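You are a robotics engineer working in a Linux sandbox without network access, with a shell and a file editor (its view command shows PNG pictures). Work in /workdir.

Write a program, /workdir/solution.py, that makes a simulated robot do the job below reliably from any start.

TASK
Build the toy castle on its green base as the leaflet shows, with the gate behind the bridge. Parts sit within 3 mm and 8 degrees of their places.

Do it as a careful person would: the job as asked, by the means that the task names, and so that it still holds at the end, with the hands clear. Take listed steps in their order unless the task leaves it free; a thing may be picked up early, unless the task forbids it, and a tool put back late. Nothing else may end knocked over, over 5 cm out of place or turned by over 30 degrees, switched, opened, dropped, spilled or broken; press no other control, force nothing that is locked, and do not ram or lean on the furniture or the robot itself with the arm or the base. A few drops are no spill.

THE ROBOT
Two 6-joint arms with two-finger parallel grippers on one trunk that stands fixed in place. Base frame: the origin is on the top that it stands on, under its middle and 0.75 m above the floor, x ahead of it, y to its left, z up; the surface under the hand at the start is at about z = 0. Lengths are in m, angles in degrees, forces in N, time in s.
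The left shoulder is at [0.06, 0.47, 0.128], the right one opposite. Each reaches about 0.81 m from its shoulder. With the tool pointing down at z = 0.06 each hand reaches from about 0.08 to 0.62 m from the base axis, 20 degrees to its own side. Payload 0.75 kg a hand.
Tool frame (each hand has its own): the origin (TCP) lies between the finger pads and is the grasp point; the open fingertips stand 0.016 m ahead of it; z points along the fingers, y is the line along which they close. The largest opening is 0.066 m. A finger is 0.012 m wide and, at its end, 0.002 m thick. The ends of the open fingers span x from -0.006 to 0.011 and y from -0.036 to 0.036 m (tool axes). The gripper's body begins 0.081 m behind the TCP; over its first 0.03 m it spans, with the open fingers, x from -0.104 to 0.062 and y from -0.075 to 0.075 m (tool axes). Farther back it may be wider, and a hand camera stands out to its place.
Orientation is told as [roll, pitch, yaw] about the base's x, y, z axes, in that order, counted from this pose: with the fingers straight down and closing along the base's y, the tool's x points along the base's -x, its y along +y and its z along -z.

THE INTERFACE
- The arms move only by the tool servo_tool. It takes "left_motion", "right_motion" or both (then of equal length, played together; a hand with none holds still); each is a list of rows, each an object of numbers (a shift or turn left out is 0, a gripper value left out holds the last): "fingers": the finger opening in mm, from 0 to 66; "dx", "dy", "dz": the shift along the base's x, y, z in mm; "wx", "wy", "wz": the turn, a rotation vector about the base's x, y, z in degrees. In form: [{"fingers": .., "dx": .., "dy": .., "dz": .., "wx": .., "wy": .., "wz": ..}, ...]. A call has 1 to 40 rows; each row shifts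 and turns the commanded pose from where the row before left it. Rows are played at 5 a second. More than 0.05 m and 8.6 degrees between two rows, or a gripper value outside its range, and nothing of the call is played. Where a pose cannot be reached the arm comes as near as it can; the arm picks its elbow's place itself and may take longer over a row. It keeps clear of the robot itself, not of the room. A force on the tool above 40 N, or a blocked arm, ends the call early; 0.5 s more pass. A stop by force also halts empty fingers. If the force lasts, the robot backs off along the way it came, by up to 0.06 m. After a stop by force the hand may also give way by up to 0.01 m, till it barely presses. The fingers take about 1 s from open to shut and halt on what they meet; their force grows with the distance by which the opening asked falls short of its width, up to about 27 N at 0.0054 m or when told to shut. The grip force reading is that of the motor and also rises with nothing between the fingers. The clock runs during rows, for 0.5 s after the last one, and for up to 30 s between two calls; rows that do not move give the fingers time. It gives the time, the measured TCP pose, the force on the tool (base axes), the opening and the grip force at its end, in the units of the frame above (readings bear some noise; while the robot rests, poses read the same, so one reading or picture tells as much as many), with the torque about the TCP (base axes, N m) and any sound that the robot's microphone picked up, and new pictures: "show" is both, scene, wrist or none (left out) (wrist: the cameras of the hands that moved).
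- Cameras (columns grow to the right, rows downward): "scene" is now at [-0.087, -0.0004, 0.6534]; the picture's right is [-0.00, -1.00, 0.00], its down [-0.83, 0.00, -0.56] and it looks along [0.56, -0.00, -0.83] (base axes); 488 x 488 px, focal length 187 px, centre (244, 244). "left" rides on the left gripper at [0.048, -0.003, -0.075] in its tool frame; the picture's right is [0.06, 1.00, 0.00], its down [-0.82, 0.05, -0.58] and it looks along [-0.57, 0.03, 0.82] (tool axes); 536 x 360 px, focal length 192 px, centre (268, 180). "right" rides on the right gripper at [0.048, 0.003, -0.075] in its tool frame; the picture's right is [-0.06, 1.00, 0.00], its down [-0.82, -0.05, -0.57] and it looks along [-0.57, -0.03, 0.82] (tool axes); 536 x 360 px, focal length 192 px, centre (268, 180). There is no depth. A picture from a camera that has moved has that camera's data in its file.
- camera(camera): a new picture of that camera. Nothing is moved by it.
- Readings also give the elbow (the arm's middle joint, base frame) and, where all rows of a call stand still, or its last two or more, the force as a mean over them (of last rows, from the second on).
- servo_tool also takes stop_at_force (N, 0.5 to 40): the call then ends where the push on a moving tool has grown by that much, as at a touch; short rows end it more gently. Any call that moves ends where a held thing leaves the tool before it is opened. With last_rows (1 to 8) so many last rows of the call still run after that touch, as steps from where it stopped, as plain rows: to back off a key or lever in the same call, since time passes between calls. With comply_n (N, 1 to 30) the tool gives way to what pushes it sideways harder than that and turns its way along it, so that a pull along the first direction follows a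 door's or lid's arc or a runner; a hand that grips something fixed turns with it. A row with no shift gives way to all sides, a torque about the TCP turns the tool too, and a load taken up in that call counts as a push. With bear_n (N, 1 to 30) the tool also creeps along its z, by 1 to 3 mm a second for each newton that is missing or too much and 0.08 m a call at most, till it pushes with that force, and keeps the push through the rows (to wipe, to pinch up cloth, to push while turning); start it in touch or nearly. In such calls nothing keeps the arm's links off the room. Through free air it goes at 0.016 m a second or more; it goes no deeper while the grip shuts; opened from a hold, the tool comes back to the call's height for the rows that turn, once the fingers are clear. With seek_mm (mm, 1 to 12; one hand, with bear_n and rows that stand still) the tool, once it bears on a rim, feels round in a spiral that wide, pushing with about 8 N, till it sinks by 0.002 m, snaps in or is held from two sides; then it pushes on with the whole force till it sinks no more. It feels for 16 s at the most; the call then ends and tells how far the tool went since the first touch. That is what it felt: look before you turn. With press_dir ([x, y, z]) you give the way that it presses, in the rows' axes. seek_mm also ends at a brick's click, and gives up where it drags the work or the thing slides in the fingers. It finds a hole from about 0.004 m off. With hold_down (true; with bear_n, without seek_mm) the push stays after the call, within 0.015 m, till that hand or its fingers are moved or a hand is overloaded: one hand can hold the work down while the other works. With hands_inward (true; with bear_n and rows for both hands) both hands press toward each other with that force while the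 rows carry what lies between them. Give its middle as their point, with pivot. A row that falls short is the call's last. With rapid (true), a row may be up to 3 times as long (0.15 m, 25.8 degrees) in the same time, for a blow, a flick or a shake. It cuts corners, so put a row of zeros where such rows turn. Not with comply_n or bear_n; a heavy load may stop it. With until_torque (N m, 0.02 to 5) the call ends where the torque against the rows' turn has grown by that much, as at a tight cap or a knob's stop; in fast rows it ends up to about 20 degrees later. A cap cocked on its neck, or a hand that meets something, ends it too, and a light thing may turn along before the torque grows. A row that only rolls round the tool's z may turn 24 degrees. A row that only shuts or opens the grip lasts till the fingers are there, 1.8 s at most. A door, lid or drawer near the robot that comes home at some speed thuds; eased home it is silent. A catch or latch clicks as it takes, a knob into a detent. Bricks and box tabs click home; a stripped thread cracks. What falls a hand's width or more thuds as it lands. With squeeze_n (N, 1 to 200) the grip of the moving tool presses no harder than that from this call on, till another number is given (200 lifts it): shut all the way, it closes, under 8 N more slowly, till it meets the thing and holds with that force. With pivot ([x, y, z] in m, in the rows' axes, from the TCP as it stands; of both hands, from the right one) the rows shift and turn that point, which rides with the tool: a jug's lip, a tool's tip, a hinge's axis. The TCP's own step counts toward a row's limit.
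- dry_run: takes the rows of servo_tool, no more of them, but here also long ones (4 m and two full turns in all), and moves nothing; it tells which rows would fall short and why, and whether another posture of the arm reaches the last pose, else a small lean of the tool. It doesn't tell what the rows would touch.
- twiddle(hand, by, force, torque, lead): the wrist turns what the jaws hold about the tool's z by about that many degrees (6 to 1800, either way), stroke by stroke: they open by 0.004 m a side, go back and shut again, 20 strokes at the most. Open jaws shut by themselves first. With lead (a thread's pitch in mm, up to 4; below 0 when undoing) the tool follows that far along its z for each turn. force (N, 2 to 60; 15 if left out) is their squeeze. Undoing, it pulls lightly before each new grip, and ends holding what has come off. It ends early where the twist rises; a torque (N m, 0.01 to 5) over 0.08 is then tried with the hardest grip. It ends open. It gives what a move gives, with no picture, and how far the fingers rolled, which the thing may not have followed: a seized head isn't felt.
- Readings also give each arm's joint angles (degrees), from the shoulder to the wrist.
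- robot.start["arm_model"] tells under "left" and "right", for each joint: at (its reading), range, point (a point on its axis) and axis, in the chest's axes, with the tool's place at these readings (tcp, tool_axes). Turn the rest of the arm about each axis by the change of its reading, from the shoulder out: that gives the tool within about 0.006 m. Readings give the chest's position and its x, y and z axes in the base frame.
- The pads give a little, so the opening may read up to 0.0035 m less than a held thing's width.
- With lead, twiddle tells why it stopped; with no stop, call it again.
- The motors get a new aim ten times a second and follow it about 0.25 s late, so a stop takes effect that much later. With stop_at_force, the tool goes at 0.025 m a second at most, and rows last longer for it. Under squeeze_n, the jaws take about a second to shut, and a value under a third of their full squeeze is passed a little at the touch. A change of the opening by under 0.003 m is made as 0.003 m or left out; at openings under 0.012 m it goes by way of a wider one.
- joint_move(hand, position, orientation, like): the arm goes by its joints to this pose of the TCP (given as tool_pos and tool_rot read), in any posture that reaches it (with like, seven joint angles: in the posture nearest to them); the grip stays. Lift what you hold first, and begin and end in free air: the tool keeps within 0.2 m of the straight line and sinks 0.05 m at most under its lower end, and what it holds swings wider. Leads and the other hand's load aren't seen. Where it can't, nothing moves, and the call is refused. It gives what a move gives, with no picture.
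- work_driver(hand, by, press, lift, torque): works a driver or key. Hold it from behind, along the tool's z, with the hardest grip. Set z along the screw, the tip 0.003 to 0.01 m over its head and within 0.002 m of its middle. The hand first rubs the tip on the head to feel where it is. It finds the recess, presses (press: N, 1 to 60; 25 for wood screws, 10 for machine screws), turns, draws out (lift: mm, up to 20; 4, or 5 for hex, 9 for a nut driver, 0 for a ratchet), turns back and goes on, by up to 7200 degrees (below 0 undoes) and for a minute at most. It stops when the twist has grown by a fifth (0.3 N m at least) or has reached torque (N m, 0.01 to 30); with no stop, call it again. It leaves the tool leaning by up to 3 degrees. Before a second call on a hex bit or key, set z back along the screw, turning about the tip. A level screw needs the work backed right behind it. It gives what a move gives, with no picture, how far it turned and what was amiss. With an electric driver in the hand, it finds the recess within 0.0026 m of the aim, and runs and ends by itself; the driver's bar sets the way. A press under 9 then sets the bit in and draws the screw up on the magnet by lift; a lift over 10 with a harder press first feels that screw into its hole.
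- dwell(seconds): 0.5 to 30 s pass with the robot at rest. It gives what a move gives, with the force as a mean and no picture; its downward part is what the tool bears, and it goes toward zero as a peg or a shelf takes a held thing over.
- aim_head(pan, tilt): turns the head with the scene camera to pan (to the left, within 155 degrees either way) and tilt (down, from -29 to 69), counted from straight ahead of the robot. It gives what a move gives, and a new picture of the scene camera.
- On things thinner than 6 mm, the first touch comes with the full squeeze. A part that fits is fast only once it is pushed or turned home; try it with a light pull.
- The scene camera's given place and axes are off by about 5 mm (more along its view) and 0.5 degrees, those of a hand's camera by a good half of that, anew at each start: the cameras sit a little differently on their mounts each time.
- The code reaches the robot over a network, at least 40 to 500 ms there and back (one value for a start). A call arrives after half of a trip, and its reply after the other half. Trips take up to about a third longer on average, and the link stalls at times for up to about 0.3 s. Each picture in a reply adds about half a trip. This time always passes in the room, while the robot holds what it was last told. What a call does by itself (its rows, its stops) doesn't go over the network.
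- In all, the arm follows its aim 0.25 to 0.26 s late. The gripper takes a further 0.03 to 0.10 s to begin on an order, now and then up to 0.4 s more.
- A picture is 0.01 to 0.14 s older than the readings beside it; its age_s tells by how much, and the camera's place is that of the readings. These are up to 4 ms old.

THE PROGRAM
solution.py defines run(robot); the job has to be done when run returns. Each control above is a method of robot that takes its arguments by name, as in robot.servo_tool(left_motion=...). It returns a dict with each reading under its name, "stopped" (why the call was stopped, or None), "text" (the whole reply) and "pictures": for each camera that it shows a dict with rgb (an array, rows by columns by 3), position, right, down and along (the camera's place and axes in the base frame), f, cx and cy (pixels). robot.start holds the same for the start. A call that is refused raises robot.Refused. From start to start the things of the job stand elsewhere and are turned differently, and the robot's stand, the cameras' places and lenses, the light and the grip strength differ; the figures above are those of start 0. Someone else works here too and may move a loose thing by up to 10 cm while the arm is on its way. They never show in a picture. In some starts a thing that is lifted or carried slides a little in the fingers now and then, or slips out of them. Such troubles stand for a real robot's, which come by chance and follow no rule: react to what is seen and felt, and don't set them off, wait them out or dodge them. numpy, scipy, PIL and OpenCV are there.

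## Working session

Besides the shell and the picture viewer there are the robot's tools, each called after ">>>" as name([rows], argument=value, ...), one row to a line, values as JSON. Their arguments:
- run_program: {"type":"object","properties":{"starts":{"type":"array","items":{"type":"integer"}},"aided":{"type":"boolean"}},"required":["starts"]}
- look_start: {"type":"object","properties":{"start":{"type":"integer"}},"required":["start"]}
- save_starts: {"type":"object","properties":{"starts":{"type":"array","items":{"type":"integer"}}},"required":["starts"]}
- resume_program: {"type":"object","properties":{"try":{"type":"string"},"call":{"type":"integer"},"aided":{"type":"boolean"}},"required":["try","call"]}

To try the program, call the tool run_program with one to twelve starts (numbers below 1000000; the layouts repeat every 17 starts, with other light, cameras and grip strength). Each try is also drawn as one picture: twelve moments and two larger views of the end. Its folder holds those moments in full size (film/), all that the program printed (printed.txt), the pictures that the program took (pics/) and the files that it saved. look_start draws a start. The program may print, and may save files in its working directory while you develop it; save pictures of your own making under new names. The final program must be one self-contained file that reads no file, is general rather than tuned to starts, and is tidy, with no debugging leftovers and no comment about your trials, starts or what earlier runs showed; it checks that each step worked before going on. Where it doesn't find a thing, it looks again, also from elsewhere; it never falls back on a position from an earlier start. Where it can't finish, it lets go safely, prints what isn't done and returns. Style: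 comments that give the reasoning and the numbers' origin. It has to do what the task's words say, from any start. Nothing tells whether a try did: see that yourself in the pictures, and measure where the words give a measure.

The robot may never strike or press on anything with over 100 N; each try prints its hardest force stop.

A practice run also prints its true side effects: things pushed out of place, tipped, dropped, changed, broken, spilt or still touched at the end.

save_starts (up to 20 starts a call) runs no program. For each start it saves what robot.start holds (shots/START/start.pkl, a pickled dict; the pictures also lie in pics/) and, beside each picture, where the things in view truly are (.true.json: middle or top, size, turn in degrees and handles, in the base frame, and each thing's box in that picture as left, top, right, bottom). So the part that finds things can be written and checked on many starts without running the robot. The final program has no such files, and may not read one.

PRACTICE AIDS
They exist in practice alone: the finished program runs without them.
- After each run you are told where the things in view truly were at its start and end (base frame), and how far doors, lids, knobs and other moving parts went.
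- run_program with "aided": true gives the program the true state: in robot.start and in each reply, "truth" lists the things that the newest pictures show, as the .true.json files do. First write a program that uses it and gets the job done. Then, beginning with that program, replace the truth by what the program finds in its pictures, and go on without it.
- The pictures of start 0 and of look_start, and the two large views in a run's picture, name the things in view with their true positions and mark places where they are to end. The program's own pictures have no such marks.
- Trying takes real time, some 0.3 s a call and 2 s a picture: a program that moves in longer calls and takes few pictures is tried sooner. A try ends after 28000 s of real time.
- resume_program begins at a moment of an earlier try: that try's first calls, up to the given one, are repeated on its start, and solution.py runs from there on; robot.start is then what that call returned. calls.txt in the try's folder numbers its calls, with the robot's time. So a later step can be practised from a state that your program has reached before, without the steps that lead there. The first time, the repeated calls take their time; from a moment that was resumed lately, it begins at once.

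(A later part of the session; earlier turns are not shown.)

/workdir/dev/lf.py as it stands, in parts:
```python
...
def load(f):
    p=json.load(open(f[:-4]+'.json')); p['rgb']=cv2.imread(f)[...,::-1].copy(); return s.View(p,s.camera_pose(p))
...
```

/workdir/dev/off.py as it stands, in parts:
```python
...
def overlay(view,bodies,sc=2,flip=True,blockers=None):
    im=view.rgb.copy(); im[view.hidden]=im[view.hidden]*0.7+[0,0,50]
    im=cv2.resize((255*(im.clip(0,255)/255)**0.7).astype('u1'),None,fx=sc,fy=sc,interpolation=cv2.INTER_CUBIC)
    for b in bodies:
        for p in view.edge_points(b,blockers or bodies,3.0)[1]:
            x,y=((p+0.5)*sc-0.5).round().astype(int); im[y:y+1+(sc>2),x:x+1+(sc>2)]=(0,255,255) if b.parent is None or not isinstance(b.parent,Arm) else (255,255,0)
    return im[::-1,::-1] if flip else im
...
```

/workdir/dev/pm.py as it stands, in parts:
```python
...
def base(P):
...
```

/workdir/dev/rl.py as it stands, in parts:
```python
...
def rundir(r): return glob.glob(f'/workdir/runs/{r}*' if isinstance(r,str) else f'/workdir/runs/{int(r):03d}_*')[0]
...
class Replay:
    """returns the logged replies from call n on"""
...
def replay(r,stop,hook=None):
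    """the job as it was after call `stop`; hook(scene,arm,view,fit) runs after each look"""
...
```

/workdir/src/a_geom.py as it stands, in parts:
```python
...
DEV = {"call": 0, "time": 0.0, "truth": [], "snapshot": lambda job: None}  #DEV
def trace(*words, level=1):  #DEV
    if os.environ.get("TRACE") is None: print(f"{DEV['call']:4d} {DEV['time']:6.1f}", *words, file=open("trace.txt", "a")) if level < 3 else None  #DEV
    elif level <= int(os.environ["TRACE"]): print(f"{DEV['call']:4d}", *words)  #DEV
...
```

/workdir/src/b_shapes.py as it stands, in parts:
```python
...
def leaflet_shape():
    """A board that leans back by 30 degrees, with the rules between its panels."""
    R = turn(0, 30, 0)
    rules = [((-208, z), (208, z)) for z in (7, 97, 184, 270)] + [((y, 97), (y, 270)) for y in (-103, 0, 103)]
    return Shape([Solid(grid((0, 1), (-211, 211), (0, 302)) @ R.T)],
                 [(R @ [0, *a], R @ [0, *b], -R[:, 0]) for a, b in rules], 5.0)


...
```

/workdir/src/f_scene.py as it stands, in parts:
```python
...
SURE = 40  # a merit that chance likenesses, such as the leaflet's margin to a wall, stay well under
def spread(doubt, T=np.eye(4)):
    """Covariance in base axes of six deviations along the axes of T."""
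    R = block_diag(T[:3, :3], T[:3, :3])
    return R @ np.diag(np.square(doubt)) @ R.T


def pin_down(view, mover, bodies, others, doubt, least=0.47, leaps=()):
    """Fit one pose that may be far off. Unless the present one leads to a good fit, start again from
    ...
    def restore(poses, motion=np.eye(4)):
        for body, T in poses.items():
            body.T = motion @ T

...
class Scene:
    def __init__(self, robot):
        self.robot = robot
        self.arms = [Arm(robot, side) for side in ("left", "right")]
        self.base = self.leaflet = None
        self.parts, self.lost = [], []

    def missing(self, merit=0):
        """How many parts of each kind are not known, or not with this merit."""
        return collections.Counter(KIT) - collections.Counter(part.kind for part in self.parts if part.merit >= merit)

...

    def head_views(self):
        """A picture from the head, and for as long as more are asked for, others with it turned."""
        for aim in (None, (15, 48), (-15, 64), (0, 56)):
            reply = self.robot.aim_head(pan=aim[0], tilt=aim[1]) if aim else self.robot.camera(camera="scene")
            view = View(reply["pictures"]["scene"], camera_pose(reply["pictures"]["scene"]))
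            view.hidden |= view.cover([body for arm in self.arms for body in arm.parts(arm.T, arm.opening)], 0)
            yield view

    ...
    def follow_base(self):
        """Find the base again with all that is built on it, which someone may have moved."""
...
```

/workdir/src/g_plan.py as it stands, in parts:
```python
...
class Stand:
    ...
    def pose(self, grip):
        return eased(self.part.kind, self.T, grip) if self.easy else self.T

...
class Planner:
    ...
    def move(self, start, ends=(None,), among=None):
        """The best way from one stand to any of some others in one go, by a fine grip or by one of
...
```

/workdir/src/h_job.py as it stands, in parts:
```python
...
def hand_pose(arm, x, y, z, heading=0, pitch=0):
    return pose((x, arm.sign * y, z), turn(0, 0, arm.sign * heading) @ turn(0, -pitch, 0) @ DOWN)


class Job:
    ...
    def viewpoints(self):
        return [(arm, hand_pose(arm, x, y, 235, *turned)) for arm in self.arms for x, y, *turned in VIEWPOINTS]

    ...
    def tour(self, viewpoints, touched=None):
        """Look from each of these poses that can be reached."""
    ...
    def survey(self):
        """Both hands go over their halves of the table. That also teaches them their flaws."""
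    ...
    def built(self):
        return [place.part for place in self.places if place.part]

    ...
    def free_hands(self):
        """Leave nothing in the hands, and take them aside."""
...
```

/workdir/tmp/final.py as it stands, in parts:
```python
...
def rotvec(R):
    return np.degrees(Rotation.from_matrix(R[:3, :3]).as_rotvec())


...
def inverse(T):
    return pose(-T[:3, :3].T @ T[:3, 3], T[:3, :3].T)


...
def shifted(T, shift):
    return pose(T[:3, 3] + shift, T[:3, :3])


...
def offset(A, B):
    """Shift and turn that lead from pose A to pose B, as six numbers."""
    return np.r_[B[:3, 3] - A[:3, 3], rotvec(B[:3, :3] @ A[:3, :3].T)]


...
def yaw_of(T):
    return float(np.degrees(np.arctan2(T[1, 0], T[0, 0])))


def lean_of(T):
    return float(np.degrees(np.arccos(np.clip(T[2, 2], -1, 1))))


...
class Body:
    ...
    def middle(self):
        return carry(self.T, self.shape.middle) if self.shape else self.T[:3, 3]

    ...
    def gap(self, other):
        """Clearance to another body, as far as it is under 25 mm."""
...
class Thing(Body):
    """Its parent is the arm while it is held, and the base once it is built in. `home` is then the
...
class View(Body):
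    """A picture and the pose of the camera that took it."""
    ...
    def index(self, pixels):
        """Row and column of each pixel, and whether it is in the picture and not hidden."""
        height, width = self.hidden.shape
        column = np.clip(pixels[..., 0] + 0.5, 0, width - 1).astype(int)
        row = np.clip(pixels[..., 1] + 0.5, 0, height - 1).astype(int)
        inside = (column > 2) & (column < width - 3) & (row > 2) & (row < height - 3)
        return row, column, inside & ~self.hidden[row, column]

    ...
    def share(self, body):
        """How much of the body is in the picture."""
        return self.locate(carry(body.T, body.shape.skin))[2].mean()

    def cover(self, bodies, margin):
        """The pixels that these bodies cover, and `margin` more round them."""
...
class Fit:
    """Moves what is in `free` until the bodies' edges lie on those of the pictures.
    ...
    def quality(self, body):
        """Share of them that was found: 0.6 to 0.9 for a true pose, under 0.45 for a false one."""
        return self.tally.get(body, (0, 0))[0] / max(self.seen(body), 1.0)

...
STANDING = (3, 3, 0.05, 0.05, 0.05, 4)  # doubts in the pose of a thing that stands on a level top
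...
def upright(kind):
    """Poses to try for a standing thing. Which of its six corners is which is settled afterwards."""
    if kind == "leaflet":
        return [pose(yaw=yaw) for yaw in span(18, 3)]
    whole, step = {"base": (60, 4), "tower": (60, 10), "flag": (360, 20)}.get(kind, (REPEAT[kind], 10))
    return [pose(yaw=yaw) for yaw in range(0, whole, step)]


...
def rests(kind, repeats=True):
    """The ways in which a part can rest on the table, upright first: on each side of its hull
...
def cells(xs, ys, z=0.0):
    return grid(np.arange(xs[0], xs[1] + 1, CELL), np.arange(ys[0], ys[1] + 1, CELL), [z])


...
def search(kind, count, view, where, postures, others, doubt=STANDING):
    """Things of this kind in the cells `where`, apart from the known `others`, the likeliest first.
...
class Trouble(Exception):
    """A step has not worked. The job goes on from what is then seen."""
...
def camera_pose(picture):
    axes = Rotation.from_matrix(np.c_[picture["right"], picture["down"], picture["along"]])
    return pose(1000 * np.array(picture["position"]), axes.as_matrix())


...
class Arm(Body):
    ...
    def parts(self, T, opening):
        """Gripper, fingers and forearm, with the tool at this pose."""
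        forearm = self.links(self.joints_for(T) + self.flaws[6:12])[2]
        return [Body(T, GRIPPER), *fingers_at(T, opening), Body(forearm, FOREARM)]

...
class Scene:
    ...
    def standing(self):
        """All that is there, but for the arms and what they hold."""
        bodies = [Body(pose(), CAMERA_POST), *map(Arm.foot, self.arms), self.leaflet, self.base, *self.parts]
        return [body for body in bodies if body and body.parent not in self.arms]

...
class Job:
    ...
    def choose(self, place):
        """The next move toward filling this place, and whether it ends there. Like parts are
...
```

View /workdir/tmp/a.png

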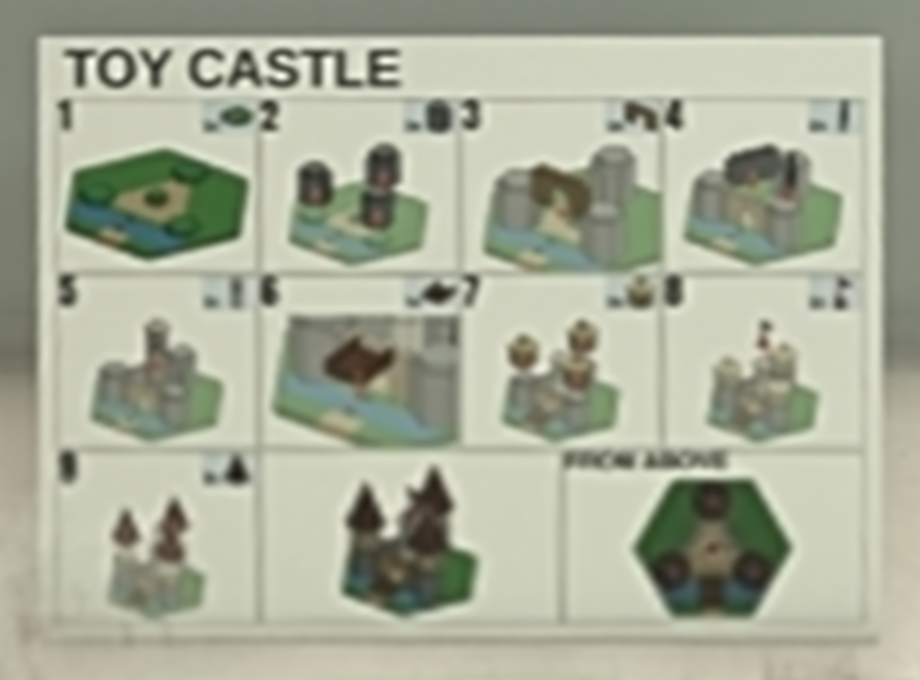

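```bash
cd /workdir && python - <<'E'
p='src/f_scene.py'
s=open(p).read()
i=s.index('    def head_views(self):')
print(s[i:])
print(open('src/z_dev.py').read())
E
grep -n "def survey" -A12 src/h_job.py; grep -n "def step" -A28 src/h_job.py; cat dev/off.py dev/rl.py
```

```text
    def head_views(self):
        """A picture from the head, and for as long as more are asked for, others with it turned."""
        for aim in (None, (15, 48), (-15, 64), (0, 56)):
            reply = self.robot.aim_head(pan=aim[0], tilt=aim[1]) if aim else self.robot.camera(camera="scene")
            view = View(reply["pictures"]["scene"], camera_pose(reply["pictures"]["scene"]))
            view.hidden |= view.cover([body for arm in self.arms for body in arm.parts(arm.T, arm.opening)], 0)
            yield view

    def find_base(self):
        """Find the base, and the leaflet that the arms must keep clear of."""
        for view in self.head_views():
            found = search("base", 1, view, cells((140, 530), (-192.5, 193)), upright("base"), ())
            self.base = found[0] if found else self.base
            known = [self.base] if self.base else []
            found = search("leaflet", 1, view, cells((415, 640), (-220, 220)), upright("leaflet"), known)
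            self.leaflet = found[0] if found else self.leaflet
            if self.base and self.leaflet:
                break
        if not self.base:
            raise Trouble("the base is not to be seen")
        trace("base", self.base.T[:3, 3], yaw_of(self.base.T), "leaflet", self.leaflet and self.leaflet.T[:3, 3])  #DEV

    def follow_base(self):
        """Find the base again with all that is built on it, which someone may have moved."""
        castle = [thing for thing in [self.base, *self.parts] if self.base in thing.line()]
        for view, reach in zip(self.head_views(), (40, 60, 60, 80)):
            if pin_down(view, self.base, castle, (), spread((reach, reach, 0.02, 0.02, 0.02, 8))):
                trace("base", self.base.T[:3, 3], yaw_of(self.base.T), versus(self.base))  #DEV
                return
        raise Trouble("the base is not to be seen")

from h_job import *  #DEV
import io, traceback

KIND = {'castle base': 'base', 'grey tower': 'tower', 'cream turret': 'turret', 'white keep': 'keep', 'red flag': 'flag', 'beige gate': 'gate', 'grey battlement': 'battlement', 'brown bridge': 'bridge', 'brown roof': 'roof'}


def truth_pose(t):
    k = KIND[t['name']]; c = np.array(t['centre']) * 1000; y = t['yaw']
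    off = {'tower': (3.5, 1.5, 0), 'flag': (9.5, 0, 0)}.get(k, (0, 0, 0)); p = c - turn(0, 0, y) @ off; p[2] = t['foot_top_z'][0] * 1000
    return k, pose(p, yaw=y + {'base': 90, 'tower': 30, 'turret': 90, 'keep': 90, 'bridge': 90}.get(k, 0))


class Logged:
    def __init__(self, robot):
        self.robot, self.start, self.Refused, self.log, self.first = robot, robot.start, robot.Refused, [], 0
        self.log.append(("start", {}, robot.start))

    def __getattr__(self, name):
        def call(**kw):
            try:
                reply = getattr(self.robot, name)(**kw)
            except self.Refused as e:
                self.log.append((name, kw, str(e))); DEV["call"] += 1
                raise
            slim = dict(reply)
            slim["pictures"] = {c: {k: v for k, v in p.items() if k != "rgb"} for c, p in (reply.get("pictures") or {}).items()}
            self.log.append((name, kw, slim)); DEV["call"] += 1
            DEV["time"] = reply.get("time_s", DEV["time"])
            if "truth" in reply and name == "camera":
                DEV["truth"] = [truth_pose(t) for t in reply["truth"] if t["name"] in KIND]
            return reply
        return call

    def save(self):
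        pickle.dump(self.log, open("log.pkl", "wb"))


def shared(robot):
    table = {"robot": robot, "Refused": robot.Refused, "GRIPPER": GRIPPER, "PEDESTAL": PEDESTAL, "POST": CAMERA_POST}
    table.update(SHAPES)
    table.update({f"grip {kind} {k}": grip for kind in HOLDS for k, grip in enumerate(grips(kind))})
    table.update({"class " + k: v for k, v in globals().items() if isinstance(v, type) and v.__module__ in (Job.__module__, Arm.__module__, Scene.__module__, Planner.__module__, Body.__module__)})
    return table


def snapshot(job):
    if os.environ.get("TRACE") is not None: return
    names = {id(v): k for k, v in shared(job.scene.robot).items()}
    class P(pickle.Pickler):
        def persistent_id(self, o): return names.get(id(o))
    os.makedirs("snaps", exist_ok=True)
    P(open(f"snaps/{DEV['call']:04d}.pkl", "wb")).dump(job)
    job.scene.robot.save()


def restore(path, robot):
    table = shared(robot)
    class U(pickle.Unpickler):
        def persistent_load(self, k): return table[k]
    DEV["call"] = int(os.path.basename(path)[:4])
    job = U(open(path, "rb")).load()
    job.__dict__.setdefault("roof_slips", 0)
    for part in [job.scene.base, *job.scene.parts, *job.scene.lost]: part.__dict__.setdefault("merit", 50)
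    for place in job.places:
        if place.part: place.part.home = place.T[:3, 3]
    return job


DROP = eval(open("/workdir/drop.txt").read()) if os.path.exists("/workdir/drop.txt") and os.environ.get("TRACE") is None else None
if DROP:
    plain_play, drop_rng, dropped, plain_fill = Arm.play, np.random.default_rng(), collections.Counter(), Job.fill

    def fill(self, place):
        DEV["place"], DEV["job"] = self.places.index(place), self
        plain_fill(self, place)

    def play(self, rows, **options):
        if self.held and "fingers" not in rows[0] and DEV.get("place") in DROP["places"] and dropped[DEV["place"]] < 1:
            T, base = self.T, DEV["job"].scene.base
            for k, row in enumerate(rows[:-3]):
                T = nudge(np.array([row[a] for a in ("dx", "dy", "dz", "wx", "wy", "wz")]), T[:3, 3]) @ T
                r = norm(T[:2, 3] - base.T[:2, 3])
                if DROP["r"][0] < r < DROP["r"][1] and T[2, 3] - self.T[2, 3] + self.held.lowest() > DROP["z"] and drop_rng.random() < DROP["p"]:
                    dropped[DEV["place"]] += 1
                    plain_play(self, rows[:k] + [{**rows[k], "fingers": min(66, self.opening + 20)}] + rows[k + 1:k + 3] + [{"dx": 0.0}] * 2)
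                    trace("TEST DROP", self.held.kind, self.held.T[:3, 3], "r", round(r))
                    plain_play(self, [{"fingers": 0}])
                    raise Trouble("test drop")
        plain_play(self, rows, **options)

    plain_settle = Arm.settle

    def settle(self, goal, tolerance, *point):
        plain_settle(self, goal, tolerance, *point)
        if self.held and DEV.get("place") in DROP.get("hover", ()) and dropped[DEV["place"]] < 1 and self.held.lowest() > 12:
            dropped[DEV["place"]] += 1
            plain_play(self, [{"fingers": min(66, self.opening + 12)}] + [{"dx": 0.0}] * 3)
            trace("TEST DROP hover", self.held.kind, self.held.T[:3, 3])
            plain_play(self, [{"dz": 15.0}] * 4)
            self.anchor()
            raise Trouble("test drop")

    Arm.settle = settle
    Arm.play, Job.fill, PATIENCE = play, fill, DROP.get('patience', 5)

DEV["snapshot"] = snapshot
if os.path.exists("/workdir/resume.txt"): PATIENCE = 5
plain_run = run


def run(robot):
    robot = Logged(robot)
    try:
        if robot.start.get("time_s", 0) > 1 and os.path.exists("/workdir/resume.txt"):
            words = open("/workdir/resume.txt").read().split()
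            restore(words[0], robot).build(len(words) > 1)
        else:
            plain_run(robot)
    except Exception:
        traceback.print_exc(); trace(traceback.format_exc())
    finally:
        robot.save()
        trace("END cpu", time.process_time())

124:    def survey(self):
125-        """Both hands go over their halves of the table. That also teaches them their flaws."""
126-        scene = self.scene
127-        scene.find_base()
128-        for arm, view, _ in self.tour(self.viewpoints()):
129-            scene.find(arm, view, lying=False)
130-        trace("MERITS", *(f"{p.kind[:4]}:{p.merit:.0f}" for p in sorted(scene.parts, key=lambda p: p.merit)))  #DEV
131-        scene.parts = [part for part in scene.parts if part.merit >= SURE or part.kind in scene.missing(SURE)]
132-
133-    def sweep(self, viewpoints):
134-        """Search the view from each of these poses, till nothing is missing; returns the views. One
135-        picture leaves a fallen part's distance and turn in doubt, so a find is seen from more sides."""
136-        scene, views = self.scene, []
488:    def step(self, shaken):
489-        """Do the next thing that is to be done, and return whether there was any. After a trouble,
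490-        nothing is taken for granted."""
491-        scene = self.scene
492-        if shaken:
493-            self.free_hands()
494-            if scene.base:
495-                scene.follow_base()
496-            else:
497-                self.survey()
498-            if self.built():
499-                with contextlib.suppress(NotFound):  # a part that is not known may hide others
500-                    self.take_stock()
501-                self.inspect()
502-        self.take_stock()
503-        DEV["snapshot"](self)  #DEV
504-        if place := next((place for place in self.places if not place.part), None):
505-            self.fill(place)
506-        elif wrong := self.inspect():
507-            raise Trouble(f"out of place: {', '.join(wrong)}")
508-        else:
509-            self.free_hands()
510-        return bool(place)
511-
512-    def give_up(self):
513-        """Leave nothing in the hands. If there is no better way, a part goes down where it is."""
514-        with contextlib.suppress(*self.mishaps):
515-            self.free_hands()
516-        for arm in self.arms:
"""offline helpers"""
import sys,os,glob,json,pickle,time
sys.path[:0]=['/workdir/src','/workdir']
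os.environ.setdefault('TRACE','1')
import importlib
for m in sorted(glob.glob('/workdir/src/*.py')): last=importlib.import_module(os.path.basename(m)[:-3])
globals().update({k:v for k,v in vars(last).items() if not k.startswith('__')})
import ld

def truth_pose(t):
    k=KIND[t['name']]; c=np.array(t['centre'])*1000; y=t['yaw']
    off={'tower':(3.5,1.5,0),'flag':(9.5,0,0)}.get(k,(0,0,0)); p=c-turn(0,0,y)@off; p[2]=t['foot_top_z'][0]*1000
    return k,pose(p,yaw=y+{'base':90,'tower':30,'turret':90,'keep':90,'bridge':90}.get(k,0))
def start_truth(s):
    tr={}
    for f in glob.glob(f'/workdir/shots/{s%17}/pics/*.true.json'):
        t=json.load(open(f)); t=t if isinstance(t,list) else t['things']
        for x in t: tr[(x['name'],tuple(x['centre'][:2]))]=x
    return list(tr.values())
def truth_things(tr): return [Thing(*truth_pose(t)) for t in tr if t['name'] in KIND]
def start_of(s): return pickle.load(open(f'/workdir/shots/{s}/start.pkl','rb'))
def overlay(view,bodies,sc=2,flip=True,blockers=None):
    im=view.rgb.copy(); im[view.hidden]=im[view.hidden]*0.7+[0,0,50]
    im=cv2.resize((255*(im.clip(0,255)/255)**0.7).astype('u1'),None,fx=sc,fy=sc,interpolation=cv2.INTER_CUBIC)
    for b in bodies:
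        for p in view.edge_points(b,blockers or bodies,3.0)[1]:
            x,y=((p+0.5)*sc-0.5).round().astype(int); im[y:y+1+(sc>2),x:x+1+(sc>2)]=(0,255,255) if b.parent is None or not isinstance(b.parent,Arm) else (255,255,0)
    return im[::-1,::-1] if flip else im
def wrapd(a,m): return (a+m/2)%m-m/2
"""run logs and offline replay"""
import sys; sys.path.insert(0,'/workdir/dev')
import pickle,cv2,glob,os,numpy as np,functools
def rundir(r): return glob.glob(f'/workdir/runs/{r}*' if isinstance(r,str) else f'/workdir/runs/{int(r):03d}_*')[0]
@functools.cache
def rlog(r): return pickle.load(open(rundir(r)+'/log.pkl','rb'))
@functools.cache
def picmap(r):
    fs=[f for f in sorted(glob.glob(rundir(r)+'/pics/*.png'),key=lambda f:int(os.path.basename(f).split('_')[0]))]
    ns=[n for n,(name,kw,rep) in enumerate(rlog(r)) if n and isinstance(rep,dict) and rep['pictures']]
    return dict(zip(ns[::-1],fs[::-1]))
@functools.cache
def first(r):
    if rlog(r)[0][2]['time_s']<=1: return 0
    return int(open(rundir(r)+'/calls.txt').read().strip().split('\n')[-1].split()[0])-len(rlog(r))+1
def rgb(r,n): return cv2.imread(picmap(r)[n-first(r)])[:,:,::-1].copy()
class Done(BaseException): pass
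class Replay:
    """returns the logged replies from call n on"""
    class Refused(Exception): pass
    def __init__(s,r,n=None,stop=10**9):
        s.r,s.L,s.k0=r,rlog(r),first(r); s.n=s.k0 if n is None else n; s.start=s.L[0][2]; s.stop=stop
    def __getattr__(s,name):
        def call(**kw):
            import off
            if s.n>=s.stop or s.n+1-s.k0>=len(s.L): raise Done('end')
            nm,k,rep=s.L[s.n+1-s.k0]
            if nm!=name: raise Done(f'diverged at {s.n+1}: {name} vs {nm}')
            s.n+=1; off.DEV['call']=s.n
            if isinstance(rep,str): raise s.Refused(rep)
            rep=dict(rep); rep['pictures']={c:{**p,'rgb':rgb(s.r,s.n)} for c,p in rep['pictures'].items()}
            if 'truth' in rep and name=='camera': off.DEV['truth']=[off.truth_pose(t) for t in rep['truth'] if t['name'] in off.KIND]
            return rep
        return call
def replay(r,stop,hook=None):
    """the job as it was after call `stop`; hook(scene,arm,view,fit) runs after each look"""
    import off
    snaps=[f for f in sorted(glob.glob(rundir(r)+'/snaps/*.pkl')) if int(f[-8:-4])<stop]
    old=off.Scene.look
    def look(self,arm,*a,**k):
        out=old(self,arm,*a,**k)
        if hook: hook(self,arm,*out)
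        return out
    off.Scene.look=look
    drops={int(l.split()[0]) for l in open(rundir(r)+'/trace.txt') if 'TEST DROP' in l}; plain=off.Arm.play
    def play(self,rows,**k):
        if off.DEV['call']+1 in drops:
            plain(self,rows[:1]); plain(self,rows[:1]); raise off.Trouble('test drop')
        plain(self,rows,**k)
    off.Arm.play=play
    try:
        if snaps:
            R=Replay(r,int(snaps[-1][-8:-4]),stop); job=off.restore(snaps[-1],R); job.build(False)
        else:
            R=Replay(r,None,stop); job=off.Job(R); job.build()
    except Done as e: print(e)
    except off.Trouble as e: print('Trouble',e)
    finally: off.Scene.look=old; off.Arm.play=plain
    return job
```

```bash
cd /workdir && python - <<'E'
p='src/f_scene.py'
s=open(p).read()
i=s.index('    def head_views(self):'); j=s.index('    def follow_base(self):')
s=s[:i]+'''    def head_views(self):
        """A picture from the head, and for as long as more are asked for, others with it turned."""
        for aim in (None, (15, 48), (-15, 64), (0, 56)):
            reply = self.robot.aim_head(pan=aim[0], tilt=aim[1]) if aim else self.robot.camera(camera="scene")
            view = View(reply["pictures"]["scene"], camera_pose(reply["pictures"]["scene"]) @ self.head_flaw)
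            view.hidden |= view.cover([body for arm in self.arms for body in arm.parts(arm.T, arm.opening)], 0)
            yield view

    def find_head(self):
        """The head's camera is up to 2 cm from its told place, most of that along its view. What the
        hands have found tells where it is."""
        view = next(self.head_views())
        told = view.T
        pin_down(view, view, [self.base, *self.parts], (), spread((6, 6, 14, 0.6, 0.6, 0.6), told))
        self.head_flaw = self.head_flaw @ inverse(told) @ view.T
        trace("head", self.head_flaw[:3, 3], rotvec(self.head_flaw))  #DEV

    def find_leaflet(self):
        """The arms must keep clear of the leaflet. For the head's errors, it need not seem to stand level."""
        where, known = cells((415, 640), (-220, 220)), [self.base, *self.parts]
        for view in self.head_views():
            if found := search("leaflet", 1, view, where, upright("leaflet"), known, (10, 10, 10, 0.7, 0.7, 4)):
                self.leaflet = found[0]
                trace("leaflet", self.leaflet.T[:3, 3], yaw_of(self.leaflet.T), lean_of(self.leaflet.T))  #DEV
                return

    def find_base(self):
        for view in self.head_views():
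            if found := search("base", 1, view, cells((140, 530), (-192.5, 193)), upright("base"), ()):
                self.base = found[0]
                trace("base", self.base.T[:3, 3], yaw_of(self.base.T))  #DEV
                return
        raise Trouble("the base is not to be seen")

'''+s[j:]
s=s.replace('''        self.parts, self.lost = [], []
''','''        self.parts, self.lost, self.head_flaw = [], [], np.eye(4)
''')
open(p,'w').write(s)
p='src/h_job.py'
s=open(p).read()
s=s.replace('''        scene.find_base()
        for arm, view, _ in self.tour(self.viewpoints()):''','''        scene.find_base()
        scene.find_leaflet()
        for arm, view, _ in self.tour(self.viewpoints()):''')
s=s.replace('''part.kind in scene.missing(SURE)]
''','''part.kind in scene.missing(SURE)]
        self.free_hands()
        scene.find_head()
''')
s=s.replace('''                self.survey()
            if self.built():''','''                self.survey()
            scene.find_leaflet()
            if self.built():''')
open(p,'w').write(s)
p='src/b_shapes.py'
s=open(p).read()
s=s.replace("rules = [((-208, z), (208, z)) for z in (7, 97, 184, 270)] + [((y, 97), (y, 270)) for y in (-103, 0, 103)]","rules = [((-203, z), (203, z)) for z in (9, 96, 184, 270)] + [((y, 96), (y, 270)) for y in (-102, 0, 102)]")
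open(p,'w').write(s)
p='src/z_dev.py'
s=open(p).read()
s=s.replace('''    job.__dict__.setdefault("roof_slips", 0)
''','''    job.__dict__.setdefault("roof_slips", 0); job.scene.__dict__.setdefault("head_flaw", np.eye(4))
''')
open(p,'w').write(s)
E
cat > dev/lf4.py <<'E'
"""head calibration + leaflet, offline: beliefs from the first snapshot of dev runs, picture = their first head picture"""
from off import *
from rl import *
class Fake:
    def __init__(s,pic): s.pic=pic
    def camera(s,**k): return {'pictures':{'scene':s.pic}}
    aim_head=camera
for d in sorted(glob.glob(f'/workdir/runs/{sys.argv[1]}')):
    r=os.path.basename(d); snap=sorted(glob.glob(d+'/snaps/*.pkl'))[0]; job=restore(snap,Replay(r,None)); sc=job.scene
    f=sorted(glob.glob(d+'/pics/0[01]?_scene.png'))[1]; p=json.load(open(f[:-4]+'.json')); p['rgb']=cv2.imread(f)[...,::-1].copy()
    sc.robot=Fake(p); old=sc.leaflet; base,parts=sc.base,sc.parts
    for a in sc.arms: a.T=hand_pose(a,250,420,270)
    os.environ['TRACE']='0'; t=time.process_time()
    sc.parts=[]; sc.leaflet=None; sc.find_base(); e0=offset(base.T,sc.base.T); sc.find_leaflet(); l0=sc.leaflet
    sc.base,sc.parts=base,parts; sc.find_head(); sc.leaflet=None; sc.find_leaflet(); l1=sc.leaflet; T=base.T; sc.follow_base(); e1=offset(T,base.T)
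    f=lambda l: l and (l.T[:3,3].round().astype(int).tolist(),round(yaw_of(l.T),1))
    print('##',r,int(r.split('start')[1])%17,'base err',e0[:2].round(),'->',e1[:2].round(1),'head',sc.head_flaw[:3,3].round(),rotvec(sc.head_flaw).round(1),'leaflet',f(old),f(l0),f(l1),round(time.process_time()-t),flush=True)
E
cd dev && python lf4.py '04[23]*' | grep '##'
```

```text
## 042_start132 13 base err [-1. -1.] -> [-0.5 -0.9] head [-3.  0.  1.] [ 0.1  0.2 -0.1] leaflet ([538, -12, 0], -0.9) ([526, -13, 6], 2.7) ([527, -13, 6], 2.6) 5
## 042_start135 16 base err [ 0. -1.] -> [-0.8 -0.7] head [-7.  3. -7.] [0.2 0.5 0.1] leaflet ([537, -109, 0], -1.0) ([537, -108, 1], -1.1) ([526, -113, 10], 1.3) 4
## 042_start136 0 base err [-1. -0.] -> [-0.9 -0.7] head [-2.  4. -1.] [0.3 0.2 0.1] leaflet ([514, -35, 0], -2.2) ([513, -34, 1], -2.3) ([506, -35, 6], -1.7) 4
## 042_start137 1 base err [-1.  0.] -> [-0.5 -0.4] head [ 0.  4. -2.] [ 0.3  0.  -0. ] leaflet ([507, 81, 0], 4.0) ([507, 81, 1], 4.0) ([510, 80, 1], 4.2) 4
## 042_start138 2 base err [-1. -1.] -> [-0.5 -0.9] head [-8. -2.  0.] [-0.1  0.6 -0.4] leaflet ([548, 9, 0], -0.6) ([531, 8, 8], 3.4) ([532, 9, 7], 3.7) 5
## 042_start139 3 base err [-1. -1.] -> [-0.6 -0.7] head [-12.   2.  -8.] [ 0.2  0.9 -0.3] leaflet ([503, -59, 0], -5.1) ([503, -58, 0], -5.5) ([495, -63, 10], -2.0) 4
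## 042_start140 4 base err [ 3. -1.] -> [-0.7 -0.3] head [-0. -3. 11.] [-0.3 -0.1  0. ] leaflet ([564, -34, 0], -1.9) ([526, -26, 21], 0.2) ([530, -24, 9], 0.4) 4
## 042_start141 5 base err [-1. -0.] -> [-0.4 -0.7] head [1. 3. 9.] [ 0.3 -0.  -0.1] leaflet ([551, -61, 0], 0.1) ([530, -56, 12], 1.8) ([535, -56, 7], 2.1) 5
## 042_start142 6 base err [-1. -0.] -> [-1.  -0.8] head [-9.  5.  2.] [ 0.4  0.6 -0.1] leaflet ([511, 81, 0], 1.5) ([503, 85, 9], 0.5) ([510, 81, 1], 1.6) 4
## 042_start143 7 base err [-1. -0.] -> [-0.6 -0.6] head [-5.  5. -5.] [ 0.4  0.4 -0.2] leaflet ([499, -82, 0], 0.8) ([498, -82, 0], 0.8) ([491, -86, 9], 4.0) 5
## 042_start144 8 base err [-1.  0.] -> [-0.6 -0.2] head [7. 3. 4.] [ 0.3 -0.5  0.3] leaflet ([510, -4, 0], -2.3) ([497, -7, 7], -2.5) ([498, -10, 5], -1.7) 5
## 042_start145 9 base err [-1. -1.] -> [-0.4 -0.6] head [-9.  3.  8.] [ 0.3  0.6 -0.2] leaflet ([510, -95, 0], 2.9) ([489, -93, 11], 6.8) ([493, -93, 7], 6.7) 5
## 043_start113 11 base err [-1. -1.] -> [-0.5 -0.7] head [-2. -7. 12.] [-0.4  0.2 -0. ] leaflet ([576, -21, 0], 0.5) ([548, -19, 17], -4.2) ([560, -24, 4], -0.5) 5
## 043_start115 13 base err [-1. -1.] -> [-0.8 -0.7] head [-2.  3. 12.] [0.3 0.1 0.1] leaflet ([555, -5, 0], 0.7) ([521, -12, 18], 0.6) ([527, -12, 11], 0.9) 4
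## 043_start134 15 base err [-1. -0.] -> [-1.  -0.9] head [ -6.   5. -10.] [ 0.4  0.5 -0. ] leaflet ([505, 39, 0], 3.7) ([507, 38, 0], 3.9) ([500, 35, 9], 5.1) 4
## 043_start135 16 base err [ 0. -1.] -> [-0.7 -0.7] head [-7.  2. -7.] [0.2 0.6 0.1] leaflet ([537, -109, 0], -1.0) ([537, -108, 1], -1.1) ([526, -113, 10], 1.5) 4
## 043_start137 1 base err [-0.  1.] -> [-0.4 -0.3] head [ 1.  5. -2.] [0.3 0.  0. ] leaflet ([507, 81, 0], 4.0) ([507, 81, 1], 4.0) ([502, 79, 6], 4.6) 4
## 043_start145 9 base err [-1. -1.] -> [-0.5 -0.6] head [-8.  3.  8.] [ 0.3  0.6 -0.2] leaflet ([510, -95, 0], 2.9) ([489, -93, 11], 6.8) ([493, -93, 7], 6.7) 4
```

```bash
cd /workdir/dev && cat > lf5.py <<'E'
"""leaflet model: lean/length/width by least squares on the outline in hands' pictures"""
from off import *
from rl import *
views=[]
for r in ('043_start137','043_start145','043_start115','043_start134','042_start138','042_start143'):
    d=rundir(r); snaps=sorted(glob.glob(d+'/snaps/*.pkl')); vs=[]
    for a,b in ((0,3),(3,6)):
        pass
    def hook(sc,arm,view,q):
        if view.share(sc.leaflet)>0.25: vs.append((view,view.on_base,DEV['call'],view.share(sc.leaflet)))
    os.environ['TRACE']='0'
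    for k in (1,2,4,5,6,7,8):
        job=replay(r,int(snaps[k][-8:-4])-1,hook)
    print('##',r,[(v[2],round(v[3],2)) for v in vs],flush=True)
    for v in vs: v[0].T=job.scene.base.T@v[1]; v[0].parent=None; v[0].maps={}
    views.append((r,[v[0] for v in vs],job.scene.leaflet.T,[(p.kind,p.T) for p in [job.scene.base]]))
pickle.dump(views,open('/workdir/tmp/lviews.pkl','wb'))
E
timeout 550 python lf5.py | grep '##'; ls -la ../tmp/lviews.pkl
```

```text
## 043_start137 [(108, np.float64(0.35)), (110, np.float64(0.32)), (117, np.float64(0.28)), (325, np.float64(0.37)), (327, np.float64(0.32)), (335, np.float64(0.32)), (337, np.float64(0.31)), (339, np.float64(0.32)), (341, np.float64(0.32)), (346, np.float64(0.3)), (348, np.float64(0.29))]
## 043_start145 [(72, np.float64(0.33)), (74, np.float64(0.26)), (284, np.float64(0.26)), (314, np.float64(0.38)), (317, np.float64(0.3)), (324, np.float64(0.28))]
## 043_start115 [(72, np.float64(0.36)), (74, np.float64(0.27)), (187, np.float64(0.28)), (190, np.float64(0.25)), (247, np.float64(0.32)), (249, np.float64(0.3)), (253, np.float64(0.28)), (255, np.float64(0.28)), (268, np.float64(0.49)), (271, np.float64(0.27)), (277, np.float64(0.33)), (280, np.float64(0.25))]
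## 043_start134 [(72, np.float64(0.26)), (276, np.float64(0.41)), (279, np.float64(0.35)), (285, np.float64(0.34)), (287, np.float64(0.33)), (301, np.float64(0.84)), (304, np.float64(0.66))]
## 042_start138 [(73, np.float64(0.37)), (75, np.float64(0.32)), (188, np.float64(0.26)), (205, np.float64(0.3)), (209, np.float64(0.67)), (257, np.float64(0.35)), (259, np.float64(0.28)), (263, np.float64(0.28)), (280, np.float64(0.49)), (283, np.float64(0.29)), (289, np.float64(0.32)), (292, np.float64(0.26))]
## 042_start143 [(100, np.float64(0.4)), (102, np.float64(0.31)), (149, np.float64(0.57)), (152, np.float64(0.42)), (158, np.float64(0.37)), (161, np.float64(0.32)), (164, np.float64(0.3)), (219, np.float64(0.26)), (283, np.float64(0.26)), (292, np.float64(0.26)), (294, np.float64(0.27)), (298, np.float64(0.26)), (300, np.float64(0.27)), (302, np.float64(0.29)), (305, np.float64(0.28)), (307, np.float64(0.29)), (309, np.float64(0.27)), (311, np.float64(0.27)), (313, np.float64(0.26)), (315, np.float64(0.27))]
-rw-r--r-- 1 agent agent 695478534 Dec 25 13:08 ../tmp/lviews.pkl
```

```bash
cd /workdir/dev && cat > lf6.py <<'E'
from off import *
data=pickle.load(open('/workdir/tmp/lviews.pkl','rb')); ims=[]
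for r,views,T,base in data:
    best=None
    for dx in (-15,0,-30):
        t=Thing('leaflet',shifted(T,[dx,0,0])); others=[Thing(*base[0])]
        fit=Fit(views,[t],{t:(10,10,10,3,3,3)},others,(14,10,6,4,2.5,2))
        if best is None or fit.quality(t)>best[0]: best=(fit.quality(t),t)
    q,t=best; print(r,round(q,2),T[:3,3].round(),t.T[:3,3].round(1),rotvec(t.T).round(1))
    v=max(views,key=lambda v:v.share(t)); ims.append(cv2.resize(overlay(v,[t],2,False),None,fx=.7,fy=.7,interpolation=cv2.INTER_AREA))
cv2.imwrite('/workdir/tmp/a.png',np.vstack([np.hstack(ims[k:k+2]) for k in (0,2,4)])[...,::-1])
E
python lf6.py
```

```text
043_start137 0.75 [507.  81.   0.] [503.5  78.7   2.4] [ 0.1 -0.2  4.1]
043_start145 0.6 [510. -95.   0.] [501.5 -97.    0.3] [ 0.8 -1.5  4.7]
043_start115 0.71 [555.  -5.   0.] [537.9 -10.    2.5] [ 0.1 -0.7  0.4]
043_start134 0.6 [505.  39.   0.] [507.8  37.7   4. ] [-0.5 -0.1  3.8]
042_start138 0.56 [548.   9.   0.] [533.3   6.8   1.6] [ 0.1 -0.8 -0.4]
042_start143 0.77 [499. -82.  -0.] [496.2 -83.    5.1] [0.1 0.1 1.4]
```

View /workdir/tmp/a.png

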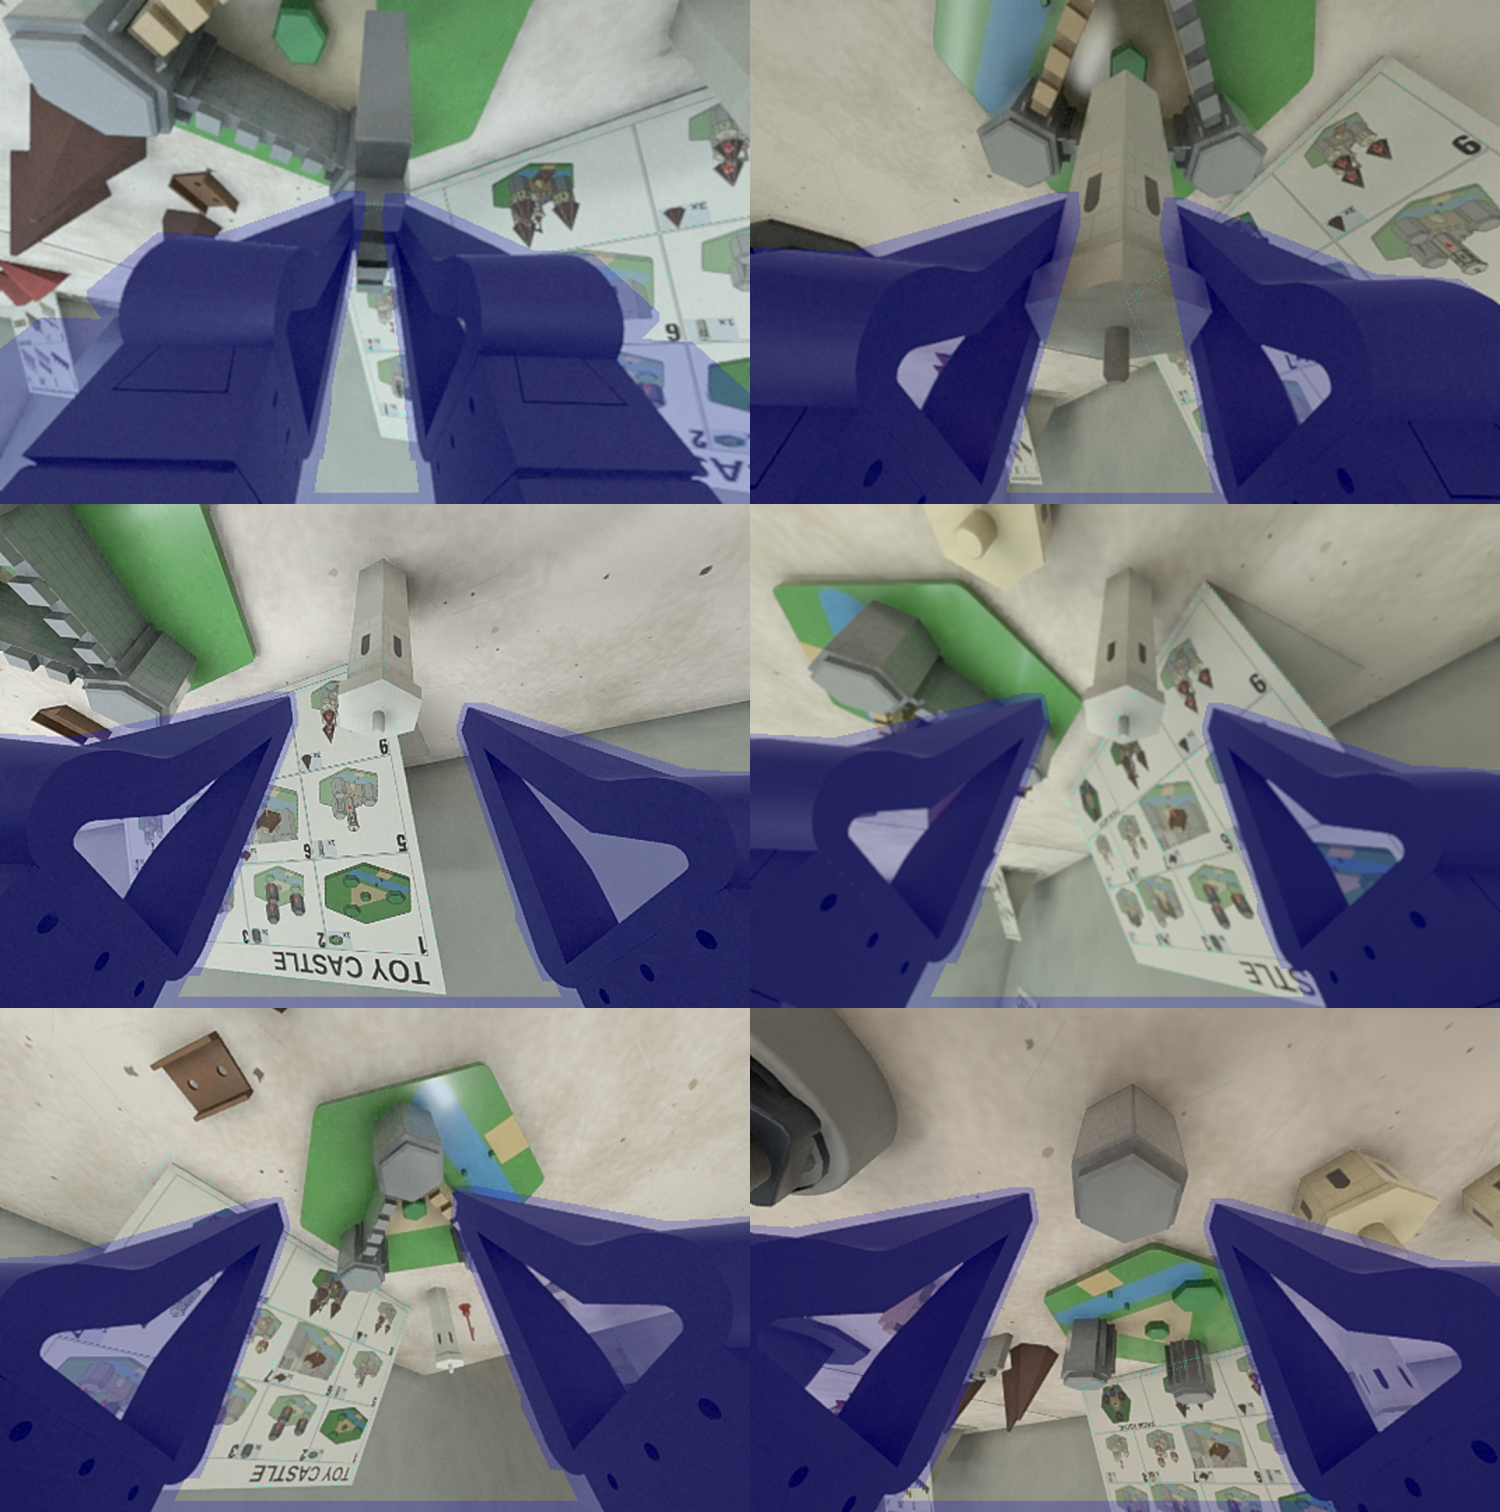

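```bash
cd /workdir && rm tmp/lviews.pkl && python - <<'E'
p='src/b_shapes.py'
s=open(p).read()
s=s.replace("for z in (9, 96, 184, 270)] + [((y, 96), (y, 270))","for z in (12, 99, 187, 273)] + [((y, 99), (y, 273))").replace("(-211, 211), (0, 302)","(-211, 211), (0, 305)")
open(p,'w').write(s)
E
cd dev && cat > lf7.py <<'E'
from off import *
from rl import *
class Fake:
    def __init__(s,pic): s.pic=pic
    def camera(s,**k): return {'pictures':{'scene':s.pic}}
    aim_head=camera
REF={'043_start137':(503.5,78.7,4.1),'043_start145':(501.5,-97,4.7),'043_start115':(537.9,-10,.4),'043_start134':(507.8,37.7,3.8),'042_start138':(533.3,6.8,-.4),'042_start143':(496.2,-83,1.4)}
os.environ['TRACE']='0'
for r,ref in REF.items():
    d=rundir(r); snap=sorted(glob.glob(d+'/snaps/*.pkl'))[0]; job=restore(snap,Replay(r,None)); sc=job.scene
    f=sorted(glob.glob(d+'/pics/0[01]?_scene.png'))[1]; p=json.load(open(f[:-4]+'.json')); p['rgb']=cv2.imread(f)[...,::-1].copy()
    sc.robot=Fake(p)
    for a in sc.arms: a.T=hand_pose(a,250,420,270)
    sc.find_head(); v=next(sc.head_views()); out=[]
    for doubt in (STANDING,(10,10,10,.7,.7,4),(6,6,6,.2,.2,4),(10,10,10,.05,.05,4)):
        l=search('leaflet',1,v,cells((415,640),(-220,220)),upright('leaflet'),[sc.base,*sc.parts],doubt)[0]
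        out.append((np.r_[l.T[:3,3]-[ref[0]-1.5,ref[1],0],yaw_of(l.T)-ref[2]].round().astype(int).tolist(),round(l.merit)))
    print('##',r,out,flush=True)
E
python lf7.py | grep '##'
```

```text
## 043_start137 [([4, 1, 0, 0], 213), ([2, 1, 1, 0], 196), ([2, 1, 1, 0], 195), ([2, 1, 1, 0], 195)]
## 043_start145 [([0, 8, 0, -2], 363), ([0, 7, 0, -1], 349), ([-1, 7, 1, -1], 343), ([-1, 7, 1, -1], 344)]
## 043_start115 [([-2, -4, 0, 1], 181), ([-2, -3, 3, 1], 230), ([-9, -2, 7, 0], 235), ([-7, -2, 6, 0], 232)]
## 043_start134 [([2, -2, 0, 1], 157), ([1, -2, 1, 1], 158), ([2, -2, 1, 0], 153), ([2, -2, 1, 0], 153)]
## 042_start138 [([8, 3, 0, 1], 283), ([3, 2, 3, 4], 340), ([3, 2, 2, 4], 340), ([3, 3, 2, 3], 338)]
## 042_start143 [([4, 2, 0, -1], 258), ([4, 0, 1, -1], 274), ([4, 1, 1, -1], 273), ([4, 1, 1, -1], 274)]
```

```bash
cd /workdir/dev && cat > lf8.py <<'E'
"""roofs lying behind the castle: is there a plan?"""
from off import *
from rl import *
os.environ['TRACE']='0'
r=sys.argv[1]; lx,ly,lyaw=eval(sys.argv[2]); n=int(sys.argv[3]); back=float(sys.argv[4]) if len(sys.argv)>4 else 0
d=rundir(r); rng=np.random.default_rng(1)
for snap in sorted(glob.glob(d+'/snaps/*.pkl')):
    job=restore(snap,Replay(r,None))
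    if len(job.built())==13: break
sc=job.scene; true=Thing('leaflet',pose((lx,ly,0),yaw=lyaw)); sc.leaflet=Thing('leaflet',pose((lx+back,ly,0),yaw=lyaw)); place=next(p for p in job.places if not p.part)
roof=next(p for p in sc.parts if not p.parent); k=0
while k<n:
    roof.T=pose((rng.uniform(400,530),rng.uniform(-170,120),0),yaw=rng.uniform(0,360))@rests('roof')[1 if rng.random()<.85 else 0]
    if min(roof.gap(o) for o in [true,*sc.standing()] if o is not roof)<0.5: continue
    k+=1; t=time.process_time(); move,direct=job.choose(place)
    print('##',roof.middle().round(),round(lean_of(roof.T)),round(yaw_of(roof.T[:,[2,0]])),'cost',round(move.cost,1),move.part.kind,'self' if move.part is roof else 'OTHER',move.arm and move.arm.side,round(time.process_time()-t),'s',flush=True)
E
(timeout 560 python lf8.py 043_start115 "537,-10,0.4" 24 | grep '##' > ../tmp/m1.txt &  timeout 560 python lf8.py 043_start137 "502,79,4" 24 | grep '##' > ../tmp/m2.txt; wait); cat ../tmp/m1.txt; echo; cat ../tmp/m2.txt
```

```text
## [ 454. -182.   18.] 109 -38 cost 18.8 roof self right 1 s
## [ 429. -170.   18.] 109 -176 cost 28.6 roof self right 1 s
## [ 477. -159.   18.] 109 -43 cost 18.8 roof self right 1 s
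## [ 465. -167.   18.] 109 -40 cost 18.8 roof self right 1 s
## [ 386. -150.   18.] 109 -172 cost 27.2 roof self right 1 s
## [ 472. -117.   18.] 109 -154 cost 20.3 roof self right 1 s
## [ 467. -140.   18.] 109 123 cost 11.2 roof self right 10 s
## [ 447. -128.   18.] 109 -171 cost 29.8 roof self right 1 s
## [ 435. -151.   18.] 109 150 cost 20.7 roof self right 1 s
## [ 430. -160.   18.] 109 -137 cost 19.3 roof self right 1 s
## [ 495. -132.   50.] 0 0 cost 2.1 roof self right 1 s
## [ 442. -124.   18.] 109 57 cost 14.2 roof self right 8 s
## [ 471. -155.   18.] 109 -81 cost 22.6 roof self right 1 s
## [518. -69.  18.] 109 85 cost 0.4 roof OTHER left 2 s
## [ 485. -108.   18.] 109 26 cost inf roof self None 0 s
## [ 471. -120.   18.] 109 -144 cost 19.4 roof self right 1 s
## [ 431. -160.   50.] 0 0 cost 2.2 roof self right 1 s
## [ 464. -160.   18.] 109 -74 cost 21.4 roof self right 1 s
## [ 491. -166.   18.] 109 -46 cost 18.9 roof self right 1 s
## [ 508. -117.   18.] 109 71 cost 20.7 roof self right 7 s
## [ 465. -148.   50.] 0 0 cost 2.1 roof self right 1 s
## [ 482. -143.   18.] 109 32 cost 22.1 roof self right 9 s
## [ 433. -151.   18.] 109 155 cost 21.4 roof self right 1 s
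## [ 439. -186.   18.] 109 -112 cost 18.8 roof self right 1 s

## [ 494. -161.   18.] 109 1 cost 20.8 roof self right 0 s
## [ 454. -182.   18.] 109 -38 cost 18.7 roof self right 1 s
## [ 429. -170.   18.] 109 -176 cost 30.8 roof self right 1 s
## [ 473. -105.   18.] 109 77 cost 0.6 roof OTHER left 2 s
## [467.  97.  18.] 109 -45 cost inf roof self None 1 s
## [ 477. -159.   18.] 109 -43 cost 18.8 roof self right 0 s
## [ 465. -167.   18.] 109 -40 cost 18.8 roof self right 0 s
## [ 386. -150.   18.] 109 -172 cost 30.1 roof self right 1 s
## [ 429. -163.   18.] 109 -98 cost 18.9 roof self right 1 s
## [ 467. -140.   18.] 109 123 cost 11.1 roof self right 9 s
## [ 447. -128.   18.] 109 -171 cost 11.0 roof self right 10 s
## [ 435. -151.   18.] 109 150 cost 24.0 roof self right 1 s
## [ 430. -160.   18.] 109 -137 cost 19.1 roof self right 1 s
## [ 442. -124.   18.] 109 57 cost 0.6 roof OTHER left 2 s
## [ 471. -155.   18.] 109 -81 cost 22.0 roof self right 1 s
## [ 431. -160.   50.] 0 0 cost 1.6 roof self right 1 s
## [ 452. -141.   18.] 109 127 cost 11.2 roof self right 10 s
## [ 424. -159.   18.] 109 -113 cost 18.8 roof self right 1 s
## [ 405. -160.   50.] 0 0 cost 0.6 roof self right 1 s
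## [ 422. -148.   50.] 0 0 cost 0.7 roof self right 1 s
## [ 464. -160.   18.] 109 -74 cost 20.9 roof self right 1 s
## [ 491. -166.   18.] 109 -46 cost 18.8 roof self right 0 s
## [ 465. -148.   50.] 0 0 cost 1.6 roof OTHER right 1 s
## [ 433. -151.   18.] 109 155 cost 21.9 roof self right 1 s
```

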